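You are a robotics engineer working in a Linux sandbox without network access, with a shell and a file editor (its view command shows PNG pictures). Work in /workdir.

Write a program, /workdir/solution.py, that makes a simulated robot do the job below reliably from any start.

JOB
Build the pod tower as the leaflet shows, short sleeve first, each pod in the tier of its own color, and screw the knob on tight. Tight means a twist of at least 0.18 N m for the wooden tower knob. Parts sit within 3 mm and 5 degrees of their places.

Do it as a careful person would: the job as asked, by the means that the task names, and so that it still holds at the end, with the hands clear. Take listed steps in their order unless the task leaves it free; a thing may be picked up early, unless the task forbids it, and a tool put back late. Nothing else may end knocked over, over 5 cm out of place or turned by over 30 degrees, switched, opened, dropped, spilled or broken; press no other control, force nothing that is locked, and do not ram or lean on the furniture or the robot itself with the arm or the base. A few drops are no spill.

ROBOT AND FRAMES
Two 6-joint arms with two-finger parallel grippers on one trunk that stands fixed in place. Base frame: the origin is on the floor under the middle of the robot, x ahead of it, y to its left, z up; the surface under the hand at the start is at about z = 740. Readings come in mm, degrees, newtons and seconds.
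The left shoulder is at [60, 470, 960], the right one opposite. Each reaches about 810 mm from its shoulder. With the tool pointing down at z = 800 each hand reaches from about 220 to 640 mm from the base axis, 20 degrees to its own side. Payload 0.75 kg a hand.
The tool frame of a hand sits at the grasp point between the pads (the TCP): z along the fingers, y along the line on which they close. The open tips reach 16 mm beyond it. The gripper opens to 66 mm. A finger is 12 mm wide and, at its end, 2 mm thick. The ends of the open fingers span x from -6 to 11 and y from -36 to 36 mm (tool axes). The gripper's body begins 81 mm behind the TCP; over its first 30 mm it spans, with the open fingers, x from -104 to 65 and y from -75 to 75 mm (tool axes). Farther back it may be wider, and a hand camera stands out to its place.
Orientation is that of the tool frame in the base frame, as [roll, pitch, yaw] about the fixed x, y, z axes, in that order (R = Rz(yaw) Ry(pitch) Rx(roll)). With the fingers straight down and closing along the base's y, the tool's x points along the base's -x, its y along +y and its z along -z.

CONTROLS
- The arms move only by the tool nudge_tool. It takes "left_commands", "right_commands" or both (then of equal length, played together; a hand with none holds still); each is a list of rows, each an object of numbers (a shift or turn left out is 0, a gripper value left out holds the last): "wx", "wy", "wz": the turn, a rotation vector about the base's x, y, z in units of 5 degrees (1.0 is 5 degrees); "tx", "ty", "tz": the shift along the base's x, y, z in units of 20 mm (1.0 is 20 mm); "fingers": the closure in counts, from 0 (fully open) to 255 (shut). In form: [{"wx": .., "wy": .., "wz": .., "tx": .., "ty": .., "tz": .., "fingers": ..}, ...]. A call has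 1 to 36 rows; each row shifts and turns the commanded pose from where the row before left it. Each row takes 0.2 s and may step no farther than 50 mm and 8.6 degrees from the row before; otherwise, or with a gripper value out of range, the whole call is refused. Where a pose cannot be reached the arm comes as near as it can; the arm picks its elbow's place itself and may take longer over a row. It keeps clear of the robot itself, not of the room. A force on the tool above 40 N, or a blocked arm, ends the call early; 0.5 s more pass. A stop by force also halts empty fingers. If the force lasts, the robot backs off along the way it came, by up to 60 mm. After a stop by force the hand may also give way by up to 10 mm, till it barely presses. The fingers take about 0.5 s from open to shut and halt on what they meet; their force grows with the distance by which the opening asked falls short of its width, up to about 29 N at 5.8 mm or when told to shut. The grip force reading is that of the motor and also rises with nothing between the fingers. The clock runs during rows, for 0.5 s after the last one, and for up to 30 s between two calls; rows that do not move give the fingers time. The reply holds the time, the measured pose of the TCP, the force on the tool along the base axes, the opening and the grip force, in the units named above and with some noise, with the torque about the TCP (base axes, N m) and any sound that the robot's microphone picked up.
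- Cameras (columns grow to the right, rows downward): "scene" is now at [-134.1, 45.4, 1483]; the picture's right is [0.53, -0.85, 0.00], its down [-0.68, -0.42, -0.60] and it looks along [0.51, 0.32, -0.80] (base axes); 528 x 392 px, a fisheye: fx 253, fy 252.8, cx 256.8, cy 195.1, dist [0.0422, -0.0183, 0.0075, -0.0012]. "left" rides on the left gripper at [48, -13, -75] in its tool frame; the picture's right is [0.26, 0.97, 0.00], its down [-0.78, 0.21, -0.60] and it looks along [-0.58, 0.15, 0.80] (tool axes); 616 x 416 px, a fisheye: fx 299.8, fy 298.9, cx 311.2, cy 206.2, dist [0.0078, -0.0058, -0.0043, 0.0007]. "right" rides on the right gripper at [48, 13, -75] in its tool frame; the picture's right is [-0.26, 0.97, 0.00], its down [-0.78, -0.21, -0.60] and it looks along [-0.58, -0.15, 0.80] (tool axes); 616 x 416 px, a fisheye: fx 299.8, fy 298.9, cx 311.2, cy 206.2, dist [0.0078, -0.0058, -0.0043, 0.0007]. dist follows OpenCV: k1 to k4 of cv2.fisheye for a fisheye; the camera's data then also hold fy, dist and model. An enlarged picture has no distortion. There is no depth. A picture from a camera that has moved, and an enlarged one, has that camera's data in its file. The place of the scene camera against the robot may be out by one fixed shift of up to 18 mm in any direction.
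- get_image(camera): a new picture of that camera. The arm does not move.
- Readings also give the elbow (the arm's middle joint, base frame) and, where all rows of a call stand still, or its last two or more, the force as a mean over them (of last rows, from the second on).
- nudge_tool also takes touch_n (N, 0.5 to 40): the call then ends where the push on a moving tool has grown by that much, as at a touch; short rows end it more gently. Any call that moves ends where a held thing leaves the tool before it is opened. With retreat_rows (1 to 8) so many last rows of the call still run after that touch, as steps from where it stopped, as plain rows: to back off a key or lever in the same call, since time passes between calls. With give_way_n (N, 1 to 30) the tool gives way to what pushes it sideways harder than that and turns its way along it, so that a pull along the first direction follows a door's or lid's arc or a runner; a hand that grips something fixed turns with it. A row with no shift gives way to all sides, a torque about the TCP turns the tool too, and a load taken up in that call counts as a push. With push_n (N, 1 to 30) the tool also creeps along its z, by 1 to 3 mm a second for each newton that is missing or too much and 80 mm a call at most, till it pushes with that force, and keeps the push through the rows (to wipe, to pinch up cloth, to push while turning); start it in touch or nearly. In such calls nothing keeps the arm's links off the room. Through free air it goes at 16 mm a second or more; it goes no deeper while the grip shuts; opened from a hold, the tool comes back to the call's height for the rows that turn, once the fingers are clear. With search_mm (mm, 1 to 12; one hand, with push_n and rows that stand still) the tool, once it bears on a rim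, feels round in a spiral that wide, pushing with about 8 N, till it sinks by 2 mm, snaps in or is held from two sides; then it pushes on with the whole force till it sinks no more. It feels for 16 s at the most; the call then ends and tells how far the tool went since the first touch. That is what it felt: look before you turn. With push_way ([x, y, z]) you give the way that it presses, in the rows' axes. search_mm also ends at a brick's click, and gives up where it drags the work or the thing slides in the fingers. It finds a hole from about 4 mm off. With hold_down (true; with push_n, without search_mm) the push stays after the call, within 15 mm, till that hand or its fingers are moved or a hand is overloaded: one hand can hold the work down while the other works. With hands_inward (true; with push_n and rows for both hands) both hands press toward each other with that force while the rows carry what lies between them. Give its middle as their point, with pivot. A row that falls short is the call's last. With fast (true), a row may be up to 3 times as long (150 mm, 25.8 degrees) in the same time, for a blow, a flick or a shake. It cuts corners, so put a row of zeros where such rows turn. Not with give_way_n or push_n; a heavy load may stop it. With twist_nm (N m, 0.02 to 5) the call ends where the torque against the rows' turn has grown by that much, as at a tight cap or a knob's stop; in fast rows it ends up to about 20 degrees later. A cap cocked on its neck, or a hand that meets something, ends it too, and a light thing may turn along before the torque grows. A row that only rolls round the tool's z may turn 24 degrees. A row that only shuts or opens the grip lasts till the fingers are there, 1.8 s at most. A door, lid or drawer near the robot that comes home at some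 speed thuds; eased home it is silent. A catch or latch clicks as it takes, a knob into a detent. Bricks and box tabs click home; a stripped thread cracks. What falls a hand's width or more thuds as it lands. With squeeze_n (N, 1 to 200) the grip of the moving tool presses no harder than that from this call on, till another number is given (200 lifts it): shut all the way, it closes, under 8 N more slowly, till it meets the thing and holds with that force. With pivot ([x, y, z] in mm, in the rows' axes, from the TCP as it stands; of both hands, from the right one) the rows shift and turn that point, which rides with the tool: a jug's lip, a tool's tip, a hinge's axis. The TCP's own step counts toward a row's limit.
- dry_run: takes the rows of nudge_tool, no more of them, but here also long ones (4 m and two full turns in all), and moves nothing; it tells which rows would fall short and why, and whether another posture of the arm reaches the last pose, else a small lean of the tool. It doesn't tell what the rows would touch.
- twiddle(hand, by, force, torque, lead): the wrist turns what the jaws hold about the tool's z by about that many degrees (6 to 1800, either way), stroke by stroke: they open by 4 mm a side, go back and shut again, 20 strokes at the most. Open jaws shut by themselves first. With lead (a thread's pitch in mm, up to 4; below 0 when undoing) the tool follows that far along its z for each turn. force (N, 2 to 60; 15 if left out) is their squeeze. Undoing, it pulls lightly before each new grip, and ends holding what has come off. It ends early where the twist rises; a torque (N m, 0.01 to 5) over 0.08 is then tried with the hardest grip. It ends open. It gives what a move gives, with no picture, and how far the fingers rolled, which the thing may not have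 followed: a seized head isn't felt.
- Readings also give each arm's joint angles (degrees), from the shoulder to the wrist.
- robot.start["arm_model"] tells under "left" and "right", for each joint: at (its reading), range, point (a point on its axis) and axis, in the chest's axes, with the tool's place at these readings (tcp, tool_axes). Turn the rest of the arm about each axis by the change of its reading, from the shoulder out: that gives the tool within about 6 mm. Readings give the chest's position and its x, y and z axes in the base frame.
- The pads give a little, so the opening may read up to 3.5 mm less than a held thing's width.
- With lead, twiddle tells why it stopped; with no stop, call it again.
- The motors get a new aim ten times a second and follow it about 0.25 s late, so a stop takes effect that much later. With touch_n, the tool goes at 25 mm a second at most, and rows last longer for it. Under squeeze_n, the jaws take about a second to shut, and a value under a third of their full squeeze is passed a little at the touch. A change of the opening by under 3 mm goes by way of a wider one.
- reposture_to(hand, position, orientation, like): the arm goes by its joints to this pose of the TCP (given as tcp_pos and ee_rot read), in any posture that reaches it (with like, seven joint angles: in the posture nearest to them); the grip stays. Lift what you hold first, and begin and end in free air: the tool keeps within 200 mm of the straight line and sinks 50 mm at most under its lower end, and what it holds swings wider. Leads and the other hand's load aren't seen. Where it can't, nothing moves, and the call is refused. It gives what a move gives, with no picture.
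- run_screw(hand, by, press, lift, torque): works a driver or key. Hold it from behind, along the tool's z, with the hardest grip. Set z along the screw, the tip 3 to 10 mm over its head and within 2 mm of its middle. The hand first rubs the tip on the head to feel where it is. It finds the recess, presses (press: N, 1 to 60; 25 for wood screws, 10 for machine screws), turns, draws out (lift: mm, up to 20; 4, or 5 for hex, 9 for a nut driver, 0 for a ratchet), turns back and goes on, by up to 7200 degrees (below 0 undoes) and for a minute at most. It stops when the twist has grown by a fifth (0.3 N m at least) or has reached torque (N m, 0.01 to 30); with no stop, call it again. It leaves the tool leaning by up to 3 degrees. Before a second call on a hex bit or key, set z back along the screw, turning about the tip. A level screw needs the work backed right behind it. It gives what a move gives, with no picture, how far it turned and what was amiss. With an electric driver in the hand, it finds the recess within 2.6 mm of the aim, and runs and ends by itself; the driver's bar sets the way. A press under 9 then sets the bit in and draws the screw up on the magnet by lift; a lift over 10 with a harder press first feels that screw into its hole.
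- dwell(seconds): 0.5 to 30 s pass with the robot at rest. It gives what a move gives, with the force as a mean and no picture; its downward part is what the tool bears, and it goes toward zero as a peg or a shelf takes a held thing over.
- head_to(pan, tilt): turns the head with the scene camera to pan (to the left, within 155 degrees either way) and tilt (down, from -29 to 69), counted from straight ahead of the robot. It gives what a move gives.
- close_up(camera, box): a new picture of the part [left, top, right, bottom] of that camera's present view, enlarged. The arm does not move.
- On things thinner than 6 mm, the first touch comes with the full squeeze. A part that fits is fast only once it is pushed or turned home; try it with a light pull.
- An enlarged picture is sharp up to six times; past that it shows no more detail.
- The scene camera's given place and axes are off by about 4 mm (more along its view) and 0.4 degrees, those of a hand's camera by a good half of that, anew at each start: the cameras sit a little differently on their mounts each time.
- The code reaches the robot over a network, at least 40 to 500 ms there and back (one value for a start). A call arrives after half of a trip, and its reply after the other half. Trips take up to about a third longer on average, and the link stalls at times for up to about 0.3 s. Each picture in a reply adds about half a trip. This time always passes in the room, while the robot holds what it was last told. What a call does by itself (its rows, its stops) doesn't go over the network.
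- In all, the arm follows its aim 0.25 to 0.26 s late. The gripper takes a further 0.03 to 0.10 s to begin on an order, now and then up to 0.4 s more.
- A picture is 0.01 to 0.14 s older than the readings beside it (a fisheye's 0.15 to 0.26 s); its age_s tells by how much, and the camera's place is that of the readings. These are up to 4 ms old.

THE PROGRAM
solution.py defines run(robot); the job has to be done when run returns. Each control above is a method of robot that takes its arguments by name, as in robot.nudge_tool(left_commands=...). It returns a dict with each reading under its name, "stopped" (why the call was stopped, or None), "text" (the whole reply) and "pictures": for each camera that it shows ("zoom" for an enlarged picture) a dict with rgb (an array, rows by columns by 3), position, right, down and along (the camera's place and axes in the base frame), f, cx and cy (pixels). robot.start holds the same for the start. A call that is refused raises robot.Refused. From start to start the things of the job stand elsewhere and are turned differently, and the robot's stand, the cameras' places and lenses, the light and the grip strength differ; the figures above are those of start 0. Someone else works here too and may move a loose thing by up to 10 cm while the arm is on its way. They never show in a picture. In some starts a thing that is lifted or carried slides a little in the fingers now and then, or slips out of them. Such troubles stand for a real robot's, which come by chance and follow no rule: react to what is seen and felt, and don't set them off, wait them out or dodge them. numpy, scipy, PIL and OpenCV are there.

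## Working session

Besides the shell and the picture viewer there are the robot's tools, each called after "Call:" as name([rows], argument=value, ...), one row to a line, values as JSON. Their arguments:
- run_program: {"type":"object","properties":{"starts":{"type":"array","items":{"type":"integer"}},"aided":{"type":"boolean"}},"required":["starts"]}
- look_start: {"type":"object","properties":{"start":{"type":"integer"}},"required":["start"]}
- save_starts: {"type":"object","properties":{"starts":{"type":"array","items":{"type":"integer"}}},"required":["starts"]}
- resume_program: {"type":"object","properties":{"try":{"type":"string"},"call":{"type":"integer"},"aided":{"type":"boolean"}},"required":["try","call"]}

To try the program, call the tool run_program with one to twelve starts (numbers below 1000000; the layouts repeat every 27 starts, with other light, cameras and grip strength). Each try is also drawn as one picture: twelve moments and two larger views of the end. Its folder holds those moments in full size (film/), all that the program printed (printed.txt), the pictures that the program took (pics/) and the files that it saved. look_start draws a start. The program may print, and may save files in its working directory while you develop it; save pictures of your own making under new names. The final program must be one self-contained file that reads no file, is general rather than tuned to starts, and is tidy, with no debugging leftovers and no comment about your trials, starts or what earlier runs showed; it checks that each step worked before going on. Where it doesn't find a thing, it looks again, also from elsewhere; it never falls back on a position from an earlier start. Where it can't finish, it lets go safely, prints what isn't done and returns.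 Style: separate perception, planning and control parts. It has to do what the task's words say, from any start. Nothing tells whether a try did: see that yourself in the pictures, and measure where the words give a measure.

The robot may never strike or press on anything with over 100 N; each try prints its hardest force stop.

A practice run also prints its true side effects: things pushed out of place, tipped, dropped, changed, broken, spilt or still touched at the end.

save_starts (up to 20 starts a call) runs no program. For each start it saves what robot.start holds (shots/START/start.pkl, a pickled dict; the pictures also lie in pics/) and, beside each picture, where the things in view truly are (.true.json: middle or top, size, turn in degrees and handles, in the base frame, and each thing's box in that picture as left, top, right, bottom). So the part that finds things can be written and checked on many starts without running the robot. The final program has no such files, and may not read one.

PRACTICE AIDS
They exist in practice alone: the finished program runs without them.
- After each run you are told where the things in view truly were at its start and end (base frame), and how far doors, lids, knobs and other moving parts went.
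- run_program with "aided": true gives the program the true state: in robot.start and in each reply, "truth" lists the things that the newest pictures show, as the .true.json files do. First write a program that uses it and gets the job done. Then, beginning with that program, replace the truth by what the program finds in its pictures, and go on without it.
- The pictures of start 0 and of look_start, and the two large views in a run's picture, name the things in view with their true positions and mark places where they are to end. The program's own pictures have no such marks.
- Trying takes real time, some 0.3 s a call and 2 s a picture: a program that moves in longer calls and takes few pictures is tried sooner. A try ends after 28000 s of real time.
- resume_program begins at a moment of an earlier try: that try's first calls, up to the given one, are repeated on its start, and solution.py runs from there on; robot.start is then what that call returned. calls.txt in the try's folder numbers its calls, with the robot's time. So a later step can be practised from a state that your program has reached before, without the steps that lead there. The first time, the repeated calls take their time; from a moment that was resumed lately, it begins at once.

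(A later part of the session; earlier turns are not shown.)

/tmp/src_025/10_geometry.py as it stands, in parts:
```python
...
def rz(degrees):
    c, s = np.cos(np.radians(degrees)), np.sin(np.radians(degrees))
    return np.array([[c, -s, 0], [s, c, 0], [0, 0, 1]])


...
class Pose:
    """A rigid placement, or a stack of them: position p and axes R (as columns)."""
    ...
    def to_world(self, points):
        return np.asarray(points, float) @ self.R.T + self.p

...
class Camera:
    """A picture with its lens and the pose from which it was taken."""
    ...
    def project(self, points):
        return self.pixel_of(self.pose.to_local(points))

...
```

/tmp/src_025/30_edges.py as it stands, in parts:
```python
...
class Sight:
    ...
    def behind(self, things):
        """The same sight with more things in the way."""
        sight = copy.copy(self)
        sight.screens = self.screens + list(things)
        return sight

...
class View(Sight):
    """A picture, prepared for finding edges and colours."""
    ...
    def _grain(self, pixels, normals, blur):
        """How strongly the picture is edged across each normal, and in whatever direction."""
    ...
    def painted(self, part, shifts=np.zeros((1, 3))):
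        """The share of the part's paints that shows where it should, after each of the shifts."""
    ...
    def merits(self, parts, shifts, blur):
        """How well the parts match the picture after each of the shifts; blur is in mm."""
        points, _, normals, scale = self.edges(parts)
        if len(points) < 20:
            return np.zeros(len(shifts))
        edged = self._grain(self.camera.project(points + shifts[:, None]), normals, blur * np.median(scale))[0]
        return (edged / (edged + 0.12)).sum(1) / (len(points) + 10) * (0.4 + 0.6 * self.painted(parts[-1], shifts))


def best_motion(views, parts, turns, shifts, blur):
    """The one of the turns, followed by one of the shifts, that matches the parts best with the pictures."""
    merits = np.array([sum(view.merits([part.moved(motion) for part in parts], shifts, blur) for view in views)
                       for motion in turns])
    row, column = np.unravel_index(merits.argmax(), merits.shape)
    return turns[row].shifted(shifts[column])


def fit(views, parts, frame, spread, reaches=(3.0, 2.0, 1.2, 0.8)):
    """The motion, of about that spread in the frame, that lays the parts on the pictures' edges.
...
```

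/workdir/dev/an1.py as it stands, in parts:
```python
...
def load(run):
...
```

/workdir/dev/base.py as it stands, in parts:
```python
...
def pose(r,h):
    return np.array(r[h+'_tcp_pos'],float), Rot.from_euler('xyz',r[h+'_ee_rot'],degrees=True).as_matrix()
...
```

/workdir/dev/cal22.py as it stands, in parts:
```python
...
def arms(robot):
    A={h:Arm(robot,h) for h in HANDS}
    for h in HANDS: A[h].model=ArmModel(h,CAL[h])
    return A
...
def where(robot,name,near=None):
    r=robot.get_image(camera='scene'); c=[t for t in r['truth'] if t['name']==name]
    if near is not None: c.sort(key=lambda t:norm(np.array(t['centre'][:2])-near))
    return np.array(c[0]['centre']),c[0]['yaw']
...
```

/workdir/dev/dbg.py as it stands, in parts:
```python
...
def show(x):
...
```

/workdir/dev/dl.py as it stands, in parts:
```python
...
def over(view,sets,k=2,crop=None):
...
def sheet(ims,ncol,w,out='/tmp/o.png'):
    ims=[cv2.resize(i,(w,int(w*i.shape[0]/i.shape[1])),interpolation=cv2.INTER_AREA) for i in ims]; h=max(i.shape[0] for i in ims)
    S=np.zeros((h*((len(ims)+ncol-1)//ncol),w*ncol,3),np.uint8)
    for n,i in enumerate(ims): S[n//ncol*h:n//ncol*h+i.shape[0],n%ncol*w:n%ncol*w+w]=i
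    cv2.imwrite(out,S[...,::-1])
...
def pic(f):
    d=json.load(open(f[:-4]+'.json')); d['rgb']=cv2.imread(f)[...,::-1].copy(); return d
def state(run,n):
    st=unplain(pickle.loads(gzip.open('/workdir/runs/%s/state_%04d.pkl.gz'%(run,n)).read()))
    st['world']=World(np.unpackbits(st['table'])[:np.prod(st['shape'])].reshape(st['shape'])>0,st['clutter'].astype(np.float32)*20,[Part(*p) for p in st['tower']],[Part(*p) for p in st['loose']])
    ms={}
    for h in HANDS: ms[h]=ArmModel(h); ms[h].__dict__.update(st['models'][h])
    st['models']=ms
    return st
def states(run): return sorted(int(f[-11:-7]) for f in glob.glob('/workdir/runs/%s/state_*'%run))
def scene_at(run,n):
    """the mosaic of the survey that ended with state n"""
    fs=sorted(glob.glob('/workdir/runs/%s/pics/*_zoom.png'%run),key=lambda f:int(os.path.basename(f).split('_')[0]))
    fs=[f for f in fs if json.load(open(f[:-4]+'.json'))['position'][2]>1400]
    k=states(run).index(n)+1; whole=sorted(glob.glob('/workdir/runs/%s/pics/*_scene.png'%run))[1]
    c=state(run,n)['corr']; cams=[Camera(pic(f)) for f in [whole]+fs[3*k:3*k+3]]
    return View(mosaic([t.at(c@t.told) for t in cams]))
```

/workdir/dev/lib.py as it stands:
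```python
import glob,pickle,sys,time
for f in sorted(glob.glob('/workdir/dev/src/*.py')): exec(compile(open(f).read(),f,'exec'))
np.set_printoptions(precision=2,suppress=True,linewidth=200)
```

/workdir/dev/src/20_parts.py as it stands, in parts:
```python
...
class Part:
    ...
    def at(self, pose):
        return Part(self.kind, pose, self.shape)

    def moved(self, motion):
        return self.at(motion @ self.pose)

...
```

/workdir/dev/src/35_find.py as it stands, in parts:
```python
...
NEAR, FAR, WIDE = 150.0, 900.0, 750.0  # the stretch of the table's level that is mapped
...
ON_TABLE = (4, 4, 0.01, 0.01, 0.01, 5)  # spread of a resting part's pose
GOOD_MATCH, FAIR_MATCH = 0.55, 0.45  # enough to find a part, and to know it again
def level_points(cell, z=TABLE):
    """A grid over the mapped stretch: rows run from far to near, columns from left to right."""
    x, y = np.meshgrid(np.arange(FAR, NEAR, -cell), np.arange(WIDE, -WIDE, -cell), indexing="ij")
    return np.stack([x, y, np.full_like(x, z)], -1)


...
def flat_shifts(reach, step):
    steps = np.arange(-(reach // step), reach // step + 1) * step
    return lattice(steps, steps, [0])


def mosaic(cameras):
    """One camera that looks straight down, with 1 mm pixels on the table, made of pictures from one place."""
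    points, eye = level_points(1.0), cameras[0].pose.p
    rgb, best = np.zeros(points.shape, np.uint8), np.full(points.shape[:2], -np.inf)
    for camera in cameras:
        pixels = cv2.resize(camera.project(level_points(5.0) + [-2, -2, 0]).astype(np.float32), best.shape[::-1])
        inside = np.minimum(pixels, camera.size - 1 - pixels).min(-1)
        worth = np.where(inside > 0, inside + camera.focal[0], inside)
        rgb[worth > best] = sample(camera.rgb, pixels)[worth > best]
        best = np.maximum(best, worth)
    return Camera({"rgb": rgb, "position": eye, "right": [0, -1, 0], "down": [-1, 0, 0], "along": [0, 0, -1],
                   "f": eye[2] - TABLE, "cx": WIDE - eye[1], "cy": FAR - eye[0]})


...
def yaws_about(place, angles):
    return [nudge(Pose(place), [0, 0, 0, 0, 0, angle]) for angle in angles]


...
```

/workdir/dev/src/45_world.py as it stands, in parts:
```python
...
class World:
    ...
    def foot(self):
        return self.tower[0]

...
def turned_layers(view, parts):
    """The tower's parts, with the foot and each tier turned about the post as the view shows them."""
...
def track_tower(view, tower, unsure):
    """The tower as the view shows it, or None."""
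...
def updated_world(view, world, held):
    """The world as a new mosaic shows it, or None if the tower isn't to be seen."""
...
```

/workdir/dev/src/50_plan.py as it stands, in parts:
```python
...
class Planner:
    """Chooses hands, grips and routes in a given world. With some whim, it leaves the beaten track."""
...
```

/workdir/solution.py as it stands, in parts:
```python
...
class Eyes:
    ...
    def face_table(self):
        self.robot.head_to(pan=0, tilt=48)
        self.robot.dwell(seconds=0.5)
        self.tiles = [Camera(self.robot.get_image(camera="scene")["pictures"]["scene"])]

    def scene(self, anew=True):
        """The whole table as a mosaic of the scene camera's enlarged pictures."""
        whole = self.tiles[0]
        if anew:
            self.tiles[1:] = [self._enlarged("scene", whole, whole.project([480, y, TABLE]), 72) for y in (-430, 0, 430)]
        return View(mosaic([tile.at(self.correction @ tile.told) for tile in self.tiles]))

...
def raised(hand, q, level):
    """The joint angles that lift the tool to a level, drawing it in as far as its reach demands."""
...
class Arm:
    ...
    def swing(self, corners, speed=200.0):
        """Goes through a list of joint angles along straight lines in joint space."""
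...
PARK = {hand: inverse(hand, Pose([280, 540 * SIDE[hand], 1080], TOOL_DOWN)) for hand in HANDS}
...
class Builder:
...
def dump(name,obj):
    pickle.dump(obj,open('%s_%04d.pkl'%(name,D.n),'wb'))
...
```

```bash
cd /workdir; tail -25 runs/027_start15/log.txt | cut -c1-170; cat > /tmp/a.py <<'E'
exec(open('/workdir/dev/dl.py').read())
for run in ('027_start6','027_start15'):
    for n in states(run)[-4:]:
        w=state(run,n)['world']; R=w.foot.pose.R; print(run,n,abs(R@R.T-np.eye(3)).max(),w.foot.pose.p,w.foot.pose.lean)
E
python /tmp/a.py
```

```text
 450  1252   fingers  => 26.9 
 451  1254 place Pl(right post [383.3 -90.3 884. ] rel0)
 457  1266   sight_load  => 0.93 moved [-0.1 -0.2 -0.7] turned [-0.   1.6  0. ] err [ 0.   1.1 -1. ] lean 1.9/1 
 457  1266   sight_tower  => 0.86 tip moved [-1.6  0.7  1.9] yaw -0.2 err [-1.3  0.4  1.9] yaw 0.5 
 461  1273   glide  => True miss [0.5 0.2 0.8] 
 462  1275   lower  => True miss [-0.2  0.6  0.7] F [-0.1, -0.2, 1.6] 
 463  1275   sight_load  => 0.94 moved [-0.2 -0.3  0.8] turned [ 0.  -0.3  0. ] err [ 0.6  1.2 -0.9] lean 1.2/2 
 464  1278   lower  => True miss [0.8 0.  1.7] F [1.3, 0.6, 0.9] 
 471  1288   seating  => 0.85 moved [-0.4 -0.1 -1.2] yaw -0.0 err [ 0.8 -0.4 -1.2] 
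 471  1288 survey  => tower 14 loose 0 missing ['knob'] | foot err [ 0.2 -0.3  0. ] yaw 0.7 skews ['-0.3/-1.0', '-0.2/0.0'] | TRUE knob [([400.0, -420.0, 760.0], 134)] (6
 471  1288 seek knob
 497  1393   SETBACK could not find the knob
 501  1401 survey  => tower 14 loose 0 missing ['knob'] | foot err [ 0.3 -0.3  0. ] yaw 0.8 skews ['-0.3/-1.0', '-0.3/0.0'] | TRUE knob [([400.0, -420.0, 760.0], 134)] (7
 501  1401 seek knob
 527  1508   SETBACK could not find the knob
 531  1515 survey  => tower 14 loose 0 missing ['knob'] | foot err [ 0.2 -0.3  0. ] yaw 0.8 skews ['-0.4/-1.0', '-0.3/0.0'] | TRUE knob [([400.0, -420.0, 760.0], 134)] (7
 531  1515 seek knob
 557  1623   SETBACK could not find the knob
 561  1630 survey  => tower 14 loose 0 missing ['knob'] | foot err [ 0.2 -0.3  0. ] yaw 0.7 skews ['-0.4/-1.0', '-0.4/0.0'] | TRUE knob [([400.0, -420.0, 760.0], 134)] (6
 561  1630 seek knob
 566  1657 plan_relay  => T(knob@[ 366.2 -549.1  773.9] tilt40 cost7.5 Pl(right table [ 514.7 -408.5  757. ] rel0)) (5s)
 566  1657 pick T(knob@[ 366.2 -549.1  773.9] tilt40 cost7.5 Pl(right table [ 514.7 -408.5  757. ] rel0))
 569  1669   sight_part knob@[ 366.2 -549.1  773.9] => 0.40 moved [-0.7  0.7  0. ] err [ -34.5 -128.4   -3.1] lean 180.0/134 
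 569  1669   SETBACK the knob is no longer where it was
 573  1676 END real 2762 cpu 289
027_start6 618 0.0008785544893152863 [458.  142.5 740. ] 0.025402115172613683
027_start6 641 0.0026430049712755643 [458.  142.4 740. ] 0.026614556676734905
027_start6 664 0.007963225789661132 [457.9 142.4 740. ] 0.027549447061221612
027_start6 696 0.024081302232572765 [457.7 142.5 740. ] 0.026661869821254548
027_start15 471 3.3808356358910885e-07 [383.2 -90.2 740. ] 0.016239934069897283
027_start15 501 1.0143399842288403e-06 [383.3 -90.2 740. ] 0.018234300465939685
027_start15 531 3.042949930698313e-06 [383.2 -90.2 740. ] 0.020069363737493975
027_start15 561 9.127502154870903e-06 [383.2 -90.3 740. ] 0.0212977320802193
```

```bash
cd /workdir; cat > /tmp/a.py <<'E'
exec(open('/workdir/dev/dl.py').read())
run='027_start15'
fs=sorted(glob.glob('/workdir/runs/%s/pics/*_zoom.png'%run),key=lambda f:int(os.path.basename(f).split('_')[0]))
fs=[f for f in fs if json.load(open(f[:-4]+'.json'))['position'][2]>1400]
st=state(run,561); w=st['world']; c=st['corr']; whole=sorted(glob.glob('/workdir/runs/%s/pics/*_scene.png'%run))[1]
ims=[]
for sl in (fs[-12:-9],fs[-9:-6],fs[-6:-3],fs[-3:]):
    cams=[Camera(pic(f)) for f in [whole]+sl]; view=View(mosaic([t.at(c@t.told) for t in cams]))
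    parts=w.tower; base=w.foot.pose
    motion = best_motion([view], parts, yaws_about(base.p, [0]), flat_shifts(6, 2), 1.2)
    finer, share = fit([view], [part.moved(motion) for part in parts], Pose(motion.to_world(base.p)), ON_TABLE)
    print(motion.p,share,(finer@motion).to_world(base.p)-base.p,finer.yaw)
    parts = turned_layers(view, [part.moved(finer @ motion) for part in parts])
    finer, share = fit([view], parts, parts[0].pose, (2, 2, 0.01, 0.01, 0.01, 0.01), (1.2, 0.8)); print(share,[ (p.kind,round(fit([view.behind([q for q in parts if q is not p])],[p],Pose(p.pose.p),[.01]*6,(0.8,))[1],2)) for p in parts])
    ims.append(over(view,[([p.moved(finer) for p in parts],(0,255,255))],4,30))
sheet(ims[-2:],2,800)
E
python /tmp/a.py
```

```text
[0. 0. 0.] 0.8221051747762181 [0. 0. 0.] 0.040317449516759016
0.4671628850580084 [('foot', 0.75), ('short sleeve', 0.0), ('red tier', 0.86), ('red pod', 0.89), ('red pod', 0.0), ('red pod', 0.53), ('red pod', 0.9), ('long sleeve', 0.0), ('green tier', 0.83), ('green pod', 0.94), ('green pod', 0.92), ('green pod', 0.92), ('green pod', 0.84), ('ferrule', 0.72)]
[0. 0. 0.] 0.8183693438175298 [0.  0.1 0. ] 0.06606324193981974
0.45147828876795254 [('foot', 0.74), ('short sleeve', 0.0), ('red tier', 0.7), ('red pod', 0.95), ('red pod', 0.0), ('red pod', 0.77), ('red pod', 0.87), ('long sleeve', 0.0), ('green tier', 0.84), ('green pod', 0.94), ('green pod', 0.88), ('green pod', 0.92), ('green pod', 0.81), ('ferrule', 0.71)]
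[0. 0. 0.] 0.8134487262018139 [0.  0.1 0. ] 0.05974656755382688
0.44850031240718885 [('foot', 0.74), ('short sleeve', 0.0), ('red tier', 0.71), ('red pod', 0.91), ('red pod', 0.0), ('red pod', 0.71), ('red pod', 0.86), ('long sleeve', 0.0), ('green tier', 0.82), ('green pod', 0.95), ('green pod', 0.9), ('green pod', 0.93), ('green pod', 0.81), ('ferrule', 0.73)]
[0. 0. 0.] 0.8270745678086664 [0. 0. 0.] 0.054474398091544925
0.47607538294408713 [('foot', 0.73), ('short sleeve', 0.0), ('red tier', 0.87), ('red pod', 0.9), ('red pod', 0.0), ('red pod', 0.6), ('red pod', 0.86), ('long sleeve', 0.0), ('green tier', 0.84), ('green pod', 0.94), ('green pod', 0.91), ('green pod', 0.91), ('green pod', 0.84), ('ferrule', 0.72)]
```

View /tmp/o.png

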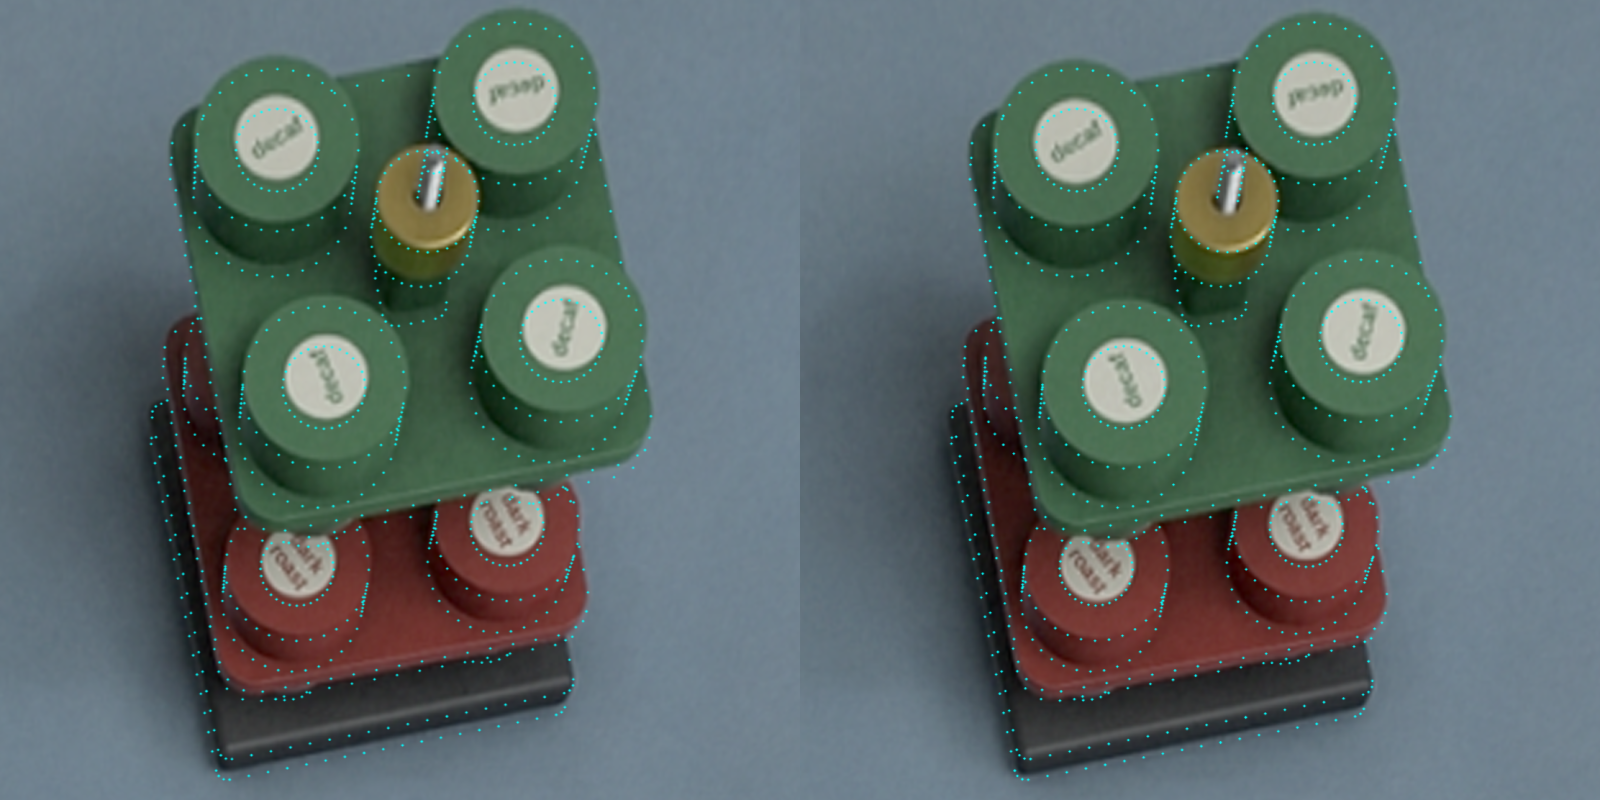

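```bash
cd /workdir; cp -r dev/src /tmp/src_027; python - <<'E'
import re
def sub(f,a,b,n=1):
    s=open(f).read(); assert s.count(a)>=1,(f,a); open(f,'w').write(s.replace(a,b) if n==0 else s.replace(a,b,n))
sub('dev/src/45_world.py','''            finer, share = fit([view], parts, parts[0].pose, (2, 2, 0.01, 0.01, 0.01, 0.01), (1.2, 0.8))
            if share > GOOD_MATCH:
                return [part.moved(finer) for part in parts[:len(tower)]]''','''            finer, share = fit([view], parts, Pose(parts[0].pose.p), (2, 2, 0.01, 0.01, 0.01, 0.01), (1.2, 0.8))
            if share > GOOD_MATCH:
                return [part.at(Pose(part.pose.p + (finer.to_world(base.p) - base.p) * [1, 1, 0], rz(part.pose.yaw)))
                        for part in parts[:len(tower)]]''')
sub('dev/src/35_find.py','''    points, eye = level_points(1.0), cameras[0].pose.p
    rgb, best = np.zeros(points.shape, np.uint8), np.full(points.shape[:2], -np.inf)
''','''    size, eye = (int(FAR - NEAR), int(2 * WIDE)), cameras[0].pose.p
    rgb, best = np.zeros((*size, 3), np.uint8), np.full(size, -np.inf, np.float32)
''')
sub('dev/src/35_find.py','''.astype(np.float32), best.shape[::-1])
        inside = np.minimum(pixels, camera.size - 1 - pixels).min(-1)
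        worth = np.where(inside > 0, inside + camera.focal[0], inside)''','''.astype(np.float32), size[::-1])
        inside = np.minimum(pixels, np.float32(camera.size - 1) - pixels).min(-1)
        worth = np.where(inside > 0, inside + np.float32(camera.focal[0]), inside)''')
sub('dev/src/30_edges.py','''        edged = self._grain(self.camera.project(points + shifts[:, None]), normals, blur * np.median(scale))[0]
        return (edged / (edged + 0.12)).sum(1) / (len(points) + 10) * (0.4 + 0.6 * self.painted(parts[-1], shifts))''','''        edged = (self._grain(self.camera.project(points + some[:, None]), normals, blur * np.median(scale))[0]
                 for some in np.array_split(shifts, len(shifts) // 200 + 1))
        sums = np.concatenate([(values / (values + 0.12)).sum(1) for values in edged])
        return sums / (len(points) + 10) * (0.4 + 0.6 * self.painted(parts[-1], shifts))''')
E
cat > /tmp/a.py <<'E'
exec(open('/workdir/dev/dl.py').read())
import resource
def mem(t): print(t,resource.getrusage(resource.RUSAGE_SELF).ru_maxrss//1024)
mem('start')
run='027_start6'
st=state(run,397); w=st['world']; mem('state')
v=scene_at(run,397); mem('mosaic')
t=time.time(); w2=updated_world(v,w,[]); mem('update'); print(time.time()-t)
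pl=Planner(w,st['models']); mem('planner')
t=time.time(); tw=track_tower(v.behind(w.loose),[p.moved(Pose([50,30,0])) for p in w.tower],[]); mem('far'); print(time.time()-t,tw[0].pose.p,w.foot.pose.p)
cv2.imwrite('/tmp/o.png',over(v,[(w.parts,(0,255,255))],1)[...,::-1])
print([show(p) for p in w.loose])
E
python /tmp/a.py; grep -n "plan_relay\|choose_site\|drag" runs/027_start6/log.txt | cut -c1-160
```

```text
start 94
state 96
mosaic 154
update 218
1.0410475730895996
planner 229
far 276
3.523388624191284 [458.6 141.7 740. ] [458.6 141.7 740. ]
['green pod@[467.4 -52.9 740. ]', 'green pod@[ 487.4 -294.9  740. ]', 'green pod@[617.5 352.6 740. ]', 'ferrule@[373.1 -78.  740. ]', 'green pod@[482.7 318.6 740. ]', 'knob@[540.  459.7 740. ]', 'green tier@[ 563.2 -178.2  740. ]']
2:  49   150 choose_site  => Site([460. 135. 740.] left ['green pod', 'short sleeve']) 
3:  49   150 plan_relay  => T(green pod@[519.5 157.7 740. ] tilt0 cost0.0 Pl(left table [480. 320. 740.] rel0)) 
13:  71   248 choose_site  => Site([460. 135. 740.] left ['short sleeve']) 
14:  71   248 plan_relay  => T(short sleeve@[483.6 230.5 740. ] tilt0 cost0.0 Pl(left table [540. 380. 740.] rel0)) 
24:  89   285 choose_site  => Site([460. 135. 740.] left []) 
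25:  89   285 drag Site([460. 135. 740.] left [])
30: 104   318 choose_site  => Site([456.7 141.8 740. ] None []) 
31: 104   318 plan_relay  => None 
32: 104   318 plan_relay  => T(knob@[ 391. -157.  740.] tilt45 cost2.4 Pl(left table [540. 460. 740.] rel0)) 
42: 123   365 choose_site  => Site([456.7 141.8 740. ] None []) 
43: 123   365 plan_relay  => None 
131: 302   734 plan_relay  => None (2s)
132: 302   734 plan_relay  => T(green tier@[ 682.6 -195.1  740. ] tilt40 cost1.3 Pl(right table [ 560. -180.  740.] rel0)) (2s)
142: 324   781 plan_relay  => None (3s)
143: 324   781 plan_relay  => T(green tier@[ 561.3 -179.6  740. ] tilt20 cost1.0 Pl(right table [ 600. -220.  740.] rel0)) (3s)
153: 346   828 plan_relay  => None (2s)
154: 346   828 plan_relay  => T(green tier@[ 603.3 -219.7  740. ] tilt20 cost1.0 Pl(right table [ 560. -180.  740.] rel0)) 
164: 365   868 plan_relay  => None (2s)
165: 365   868 plan_relay  => T(green tier@[ 561.  -180.6  740. ] tilt20 cost1.0 Pl(right table [ 600. -220.  740.] rel0)) (2s)
175: 379   898 plan_relay  => None (2s)
176: 379   898 plan_relay  => T(green tier@[ 603.8 -229.8  740. ] tilt20 cost1.2 Pl(right table [ 560. -180.  740.] rel0)) (2s)
186: 397   941 plan_relay  => None (3s)
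187: 397   941 plan_relay  => T(green tier@[ 563.2 -178.2  740. ] tilt10 cost1.2 Pl(right table [ 600. -220.  740.] rel0)) (3s)
197: 419   988 plan_relay  => None (3s)
198: 419   988 plan_relay  => T(green tier@[ 602.7 -219.1  740. ] tilt20 cost1.3 Pl(right table [ 560. -180.  740.] rel0)) (3s)
208: 438  1031 plan_relay  => None (3s)
209: 438  1031 plan_relay  => T(green tier@[ 562.2 -180.5  740. ] tilt20 cost1.1 Pl(right table [ 600. -220.  740.] rel0)) (3s)
219: 461  1079 plan_relay  => None (2s)
220: 461  1079 plan_relay  => T(green tier@[ 603.1 -220.   740. ] tilt20 cost1.1 Pl(right table [ 560. -180.  740.] rel0)) (2s)
230: 480  1117 plan_relay  => None (2s)
231: 480  1117 plan_relay  => T(green tier@[ 562.4 -180.4  740. ] tilt10 cost1.2 Pl(right table [ 600. -220.  740.] rel0)) (2s)
241: 500  1157 plan_relay  => None (2s)
242: 500  1157 plan_relay  => T(green tier@[ 601.1 -220.4  740. ] tilt20 cost1.1 Pl(right table [ 560. -180.  740.] rel0)) (2s)
252: 519  1195 plan_relay  => None (2s)
253: 519  1195 plan_relay  => T(green tier@[ 561.9 -177.2  740. ] tilt40 cost2.3 Pl(right table [600. -20. 740.] rel0)) 
```

View /tmp/o.png

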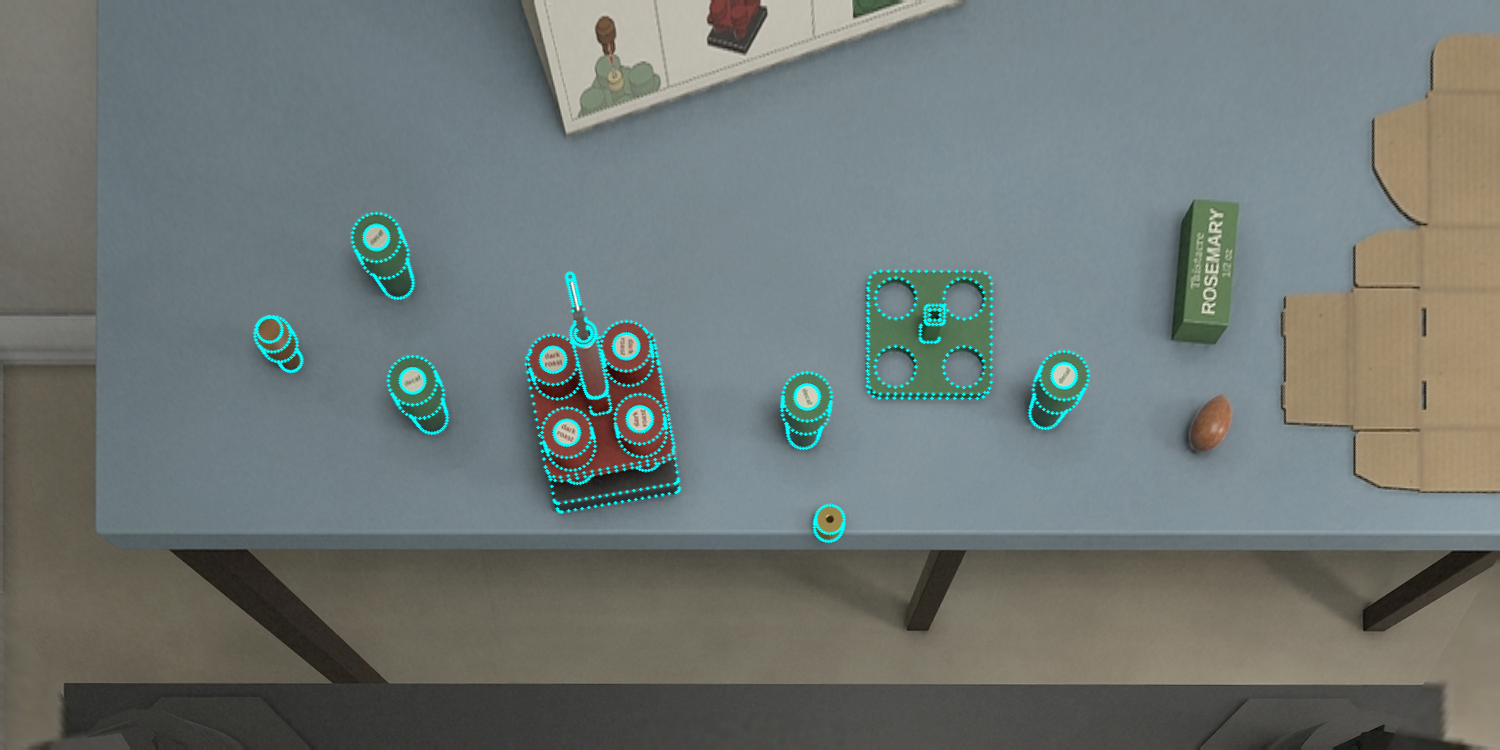

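```bash
cd /workdir; cat dev/v8.py; ls shots | tr '\n' ' '; ls shots/0 shots/0/pics; ls runs | tr '\n' ' '; ls /tmp/*.pkl 2>/dev/null | head
```

```text
# offline planning rehearsal on saved surveys
exec(open('/workdir/dev/v2.py').read().split("if __name__")[0])
models={h:ArmModel(h) for h in HANDS}
def desc(p): 
    t=p.part.pose@p.grip; return '%s%s t%d c%.1f r%d'%(''.join(w[0] for w in p.part.kind.split()),p.placing.hand[0].upper(),180-t.lean+.5,p.cost,p.placing.release)
for s in map(int,sys.argv[1:]):
    out=pickle.load(open(glob.glob(f'/workdir/runs/02[01]_start{s}/survey.pkl')[0],'rb')); t0=time.time()
    v=View(mosaic([Camera(p) for p,t in out])); w=first_world(v); txt=[]
    def apply(w,p):
        w=w.without(p.part); q=Part(p.part.kind,p.placing.seat.pose)
        return replace(w,loose=w.loose+[q]) if p.placing.seat.on=='table' else replace(w,tower=w.tower+[q])
    print(s,'foot',w.foot.pose.p[:2].round(),'missing',w.missing())
    for i in range(12):
        pl=Planner(w,models); site=choose_site(pl)
        if site is None: txt.append('NO SITE'); break
        if site.blockers:
            p=plan_relay(pl,site.blockers[0],site)
            if p is None: txt.append('NO RELAY '+site.blockers[0].kind); break
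            txt.append('clear '+desc(p)); w=apply(w,p)
        elif site.hand: txt.append('drag %s t%d to %s %s'%(site.hand,180-site.tool.lean+.5,site.pose.p[:2],spans(site.pose.p).round())); w=replace(w,tower=[w.foot.at(site.pose)])
        else:
            bad=[p for p in w.loose if not ready(pl,p,site)]
            if not bad: break
            p=plan_relay(pl,bad[0],site)
            if p is None: txt.append('NO RELAY2 '+bad[0].kind); break
            txt.append('early '+desc(p)); w=apply(w,p)
    print('   ',' | '.join(txt),'%.0fs'%(time.time()-t0)); txt=[]
    for i in range(22):
        kind,_=w.open_seats()
        if kind is None: break
        pl=Planner(w,models); parts=[p for p in w.loose if p.kind==kind]
        if not parts: txt.append('MISSING'); break
        p=pl.transfer(parts,tower_seats(w)) or plan_relay(pl,parts[0],Site(w.foot.pose,footprint(w.foot.corners),[]))
        if p is None: txt.append('FAIL '+kind); break
        txt.append(('relay ' if p.placing.seat.on=='table' else '')+desc(p)); w=apply(w,p)
    print('   ',' | '.join(txt),'%.0fs'%(time.time()-t0))
0 1 10 11 12 13 14 15 16 17 18 19 2 20 21 22 23 24 25 26 27 28 29 3 30 31 32 33 34 35 36 37 38 39 4 5 6 7 8 9 shots/0:
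pics
start.pkl

shots/0/pics:
000_left.json
000_left.png
000_left.true.json
000_right.json
000_right.png
000_right.true.json
000_scene.json
000_scene.png
000_scene.true.json
002_start1 004_start22 005_start22 006_start22 007_start22 007_start49 008_start22 009_start22 010_start22 011_start22 012_start22 013_start22 014_start22 015_start22 016_start22 017_start22 018_start49 019_start49 020_start0 020_start1 020_start2 020_start3 020_start4 020_start5 020_start6 020_start7 020_start8 020_start9 021_start10 021_start11 021_start12 021_start13 021_start14 021_start15 022_start1 023_start1 023_start2 023_start3 024_start2 025_start1 025_start2 025_start3 025_start4 025_start5 025_start6 026_start4 027_start10 027_start11 027_start12 027_start13 027_start14 027_start15 027_start2 027_start4 027_start6 027_start7 027_start8 027_start9 
```

```bash
cd /workdir; cat dev/src/*.py > solution.py; cat >> solution.py <<'E'
import pickle
def run(robot):
    out=[]
    class P:
        def __getattr__(s,n):
            f=getattr(robot,n)
            if not callable(f) or n=='Refused': return f
            def g(**k):
                r=f(**k)
                if k.get('camera')=='scene': out.append((list(r['pictures'].values())[0],r.get('truth')))
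                return r
            return g
    b=Builder(P())
    for hand, arm in b.arms.items(): arm.swing([raised(hand, arm.q, 1080), PARK[hand]])
    b.eyes.face_table(); b.eyes.scene()
    pickle.dump(out,open('survey.pkl','wb'))
E
```

```text
(no output)
```

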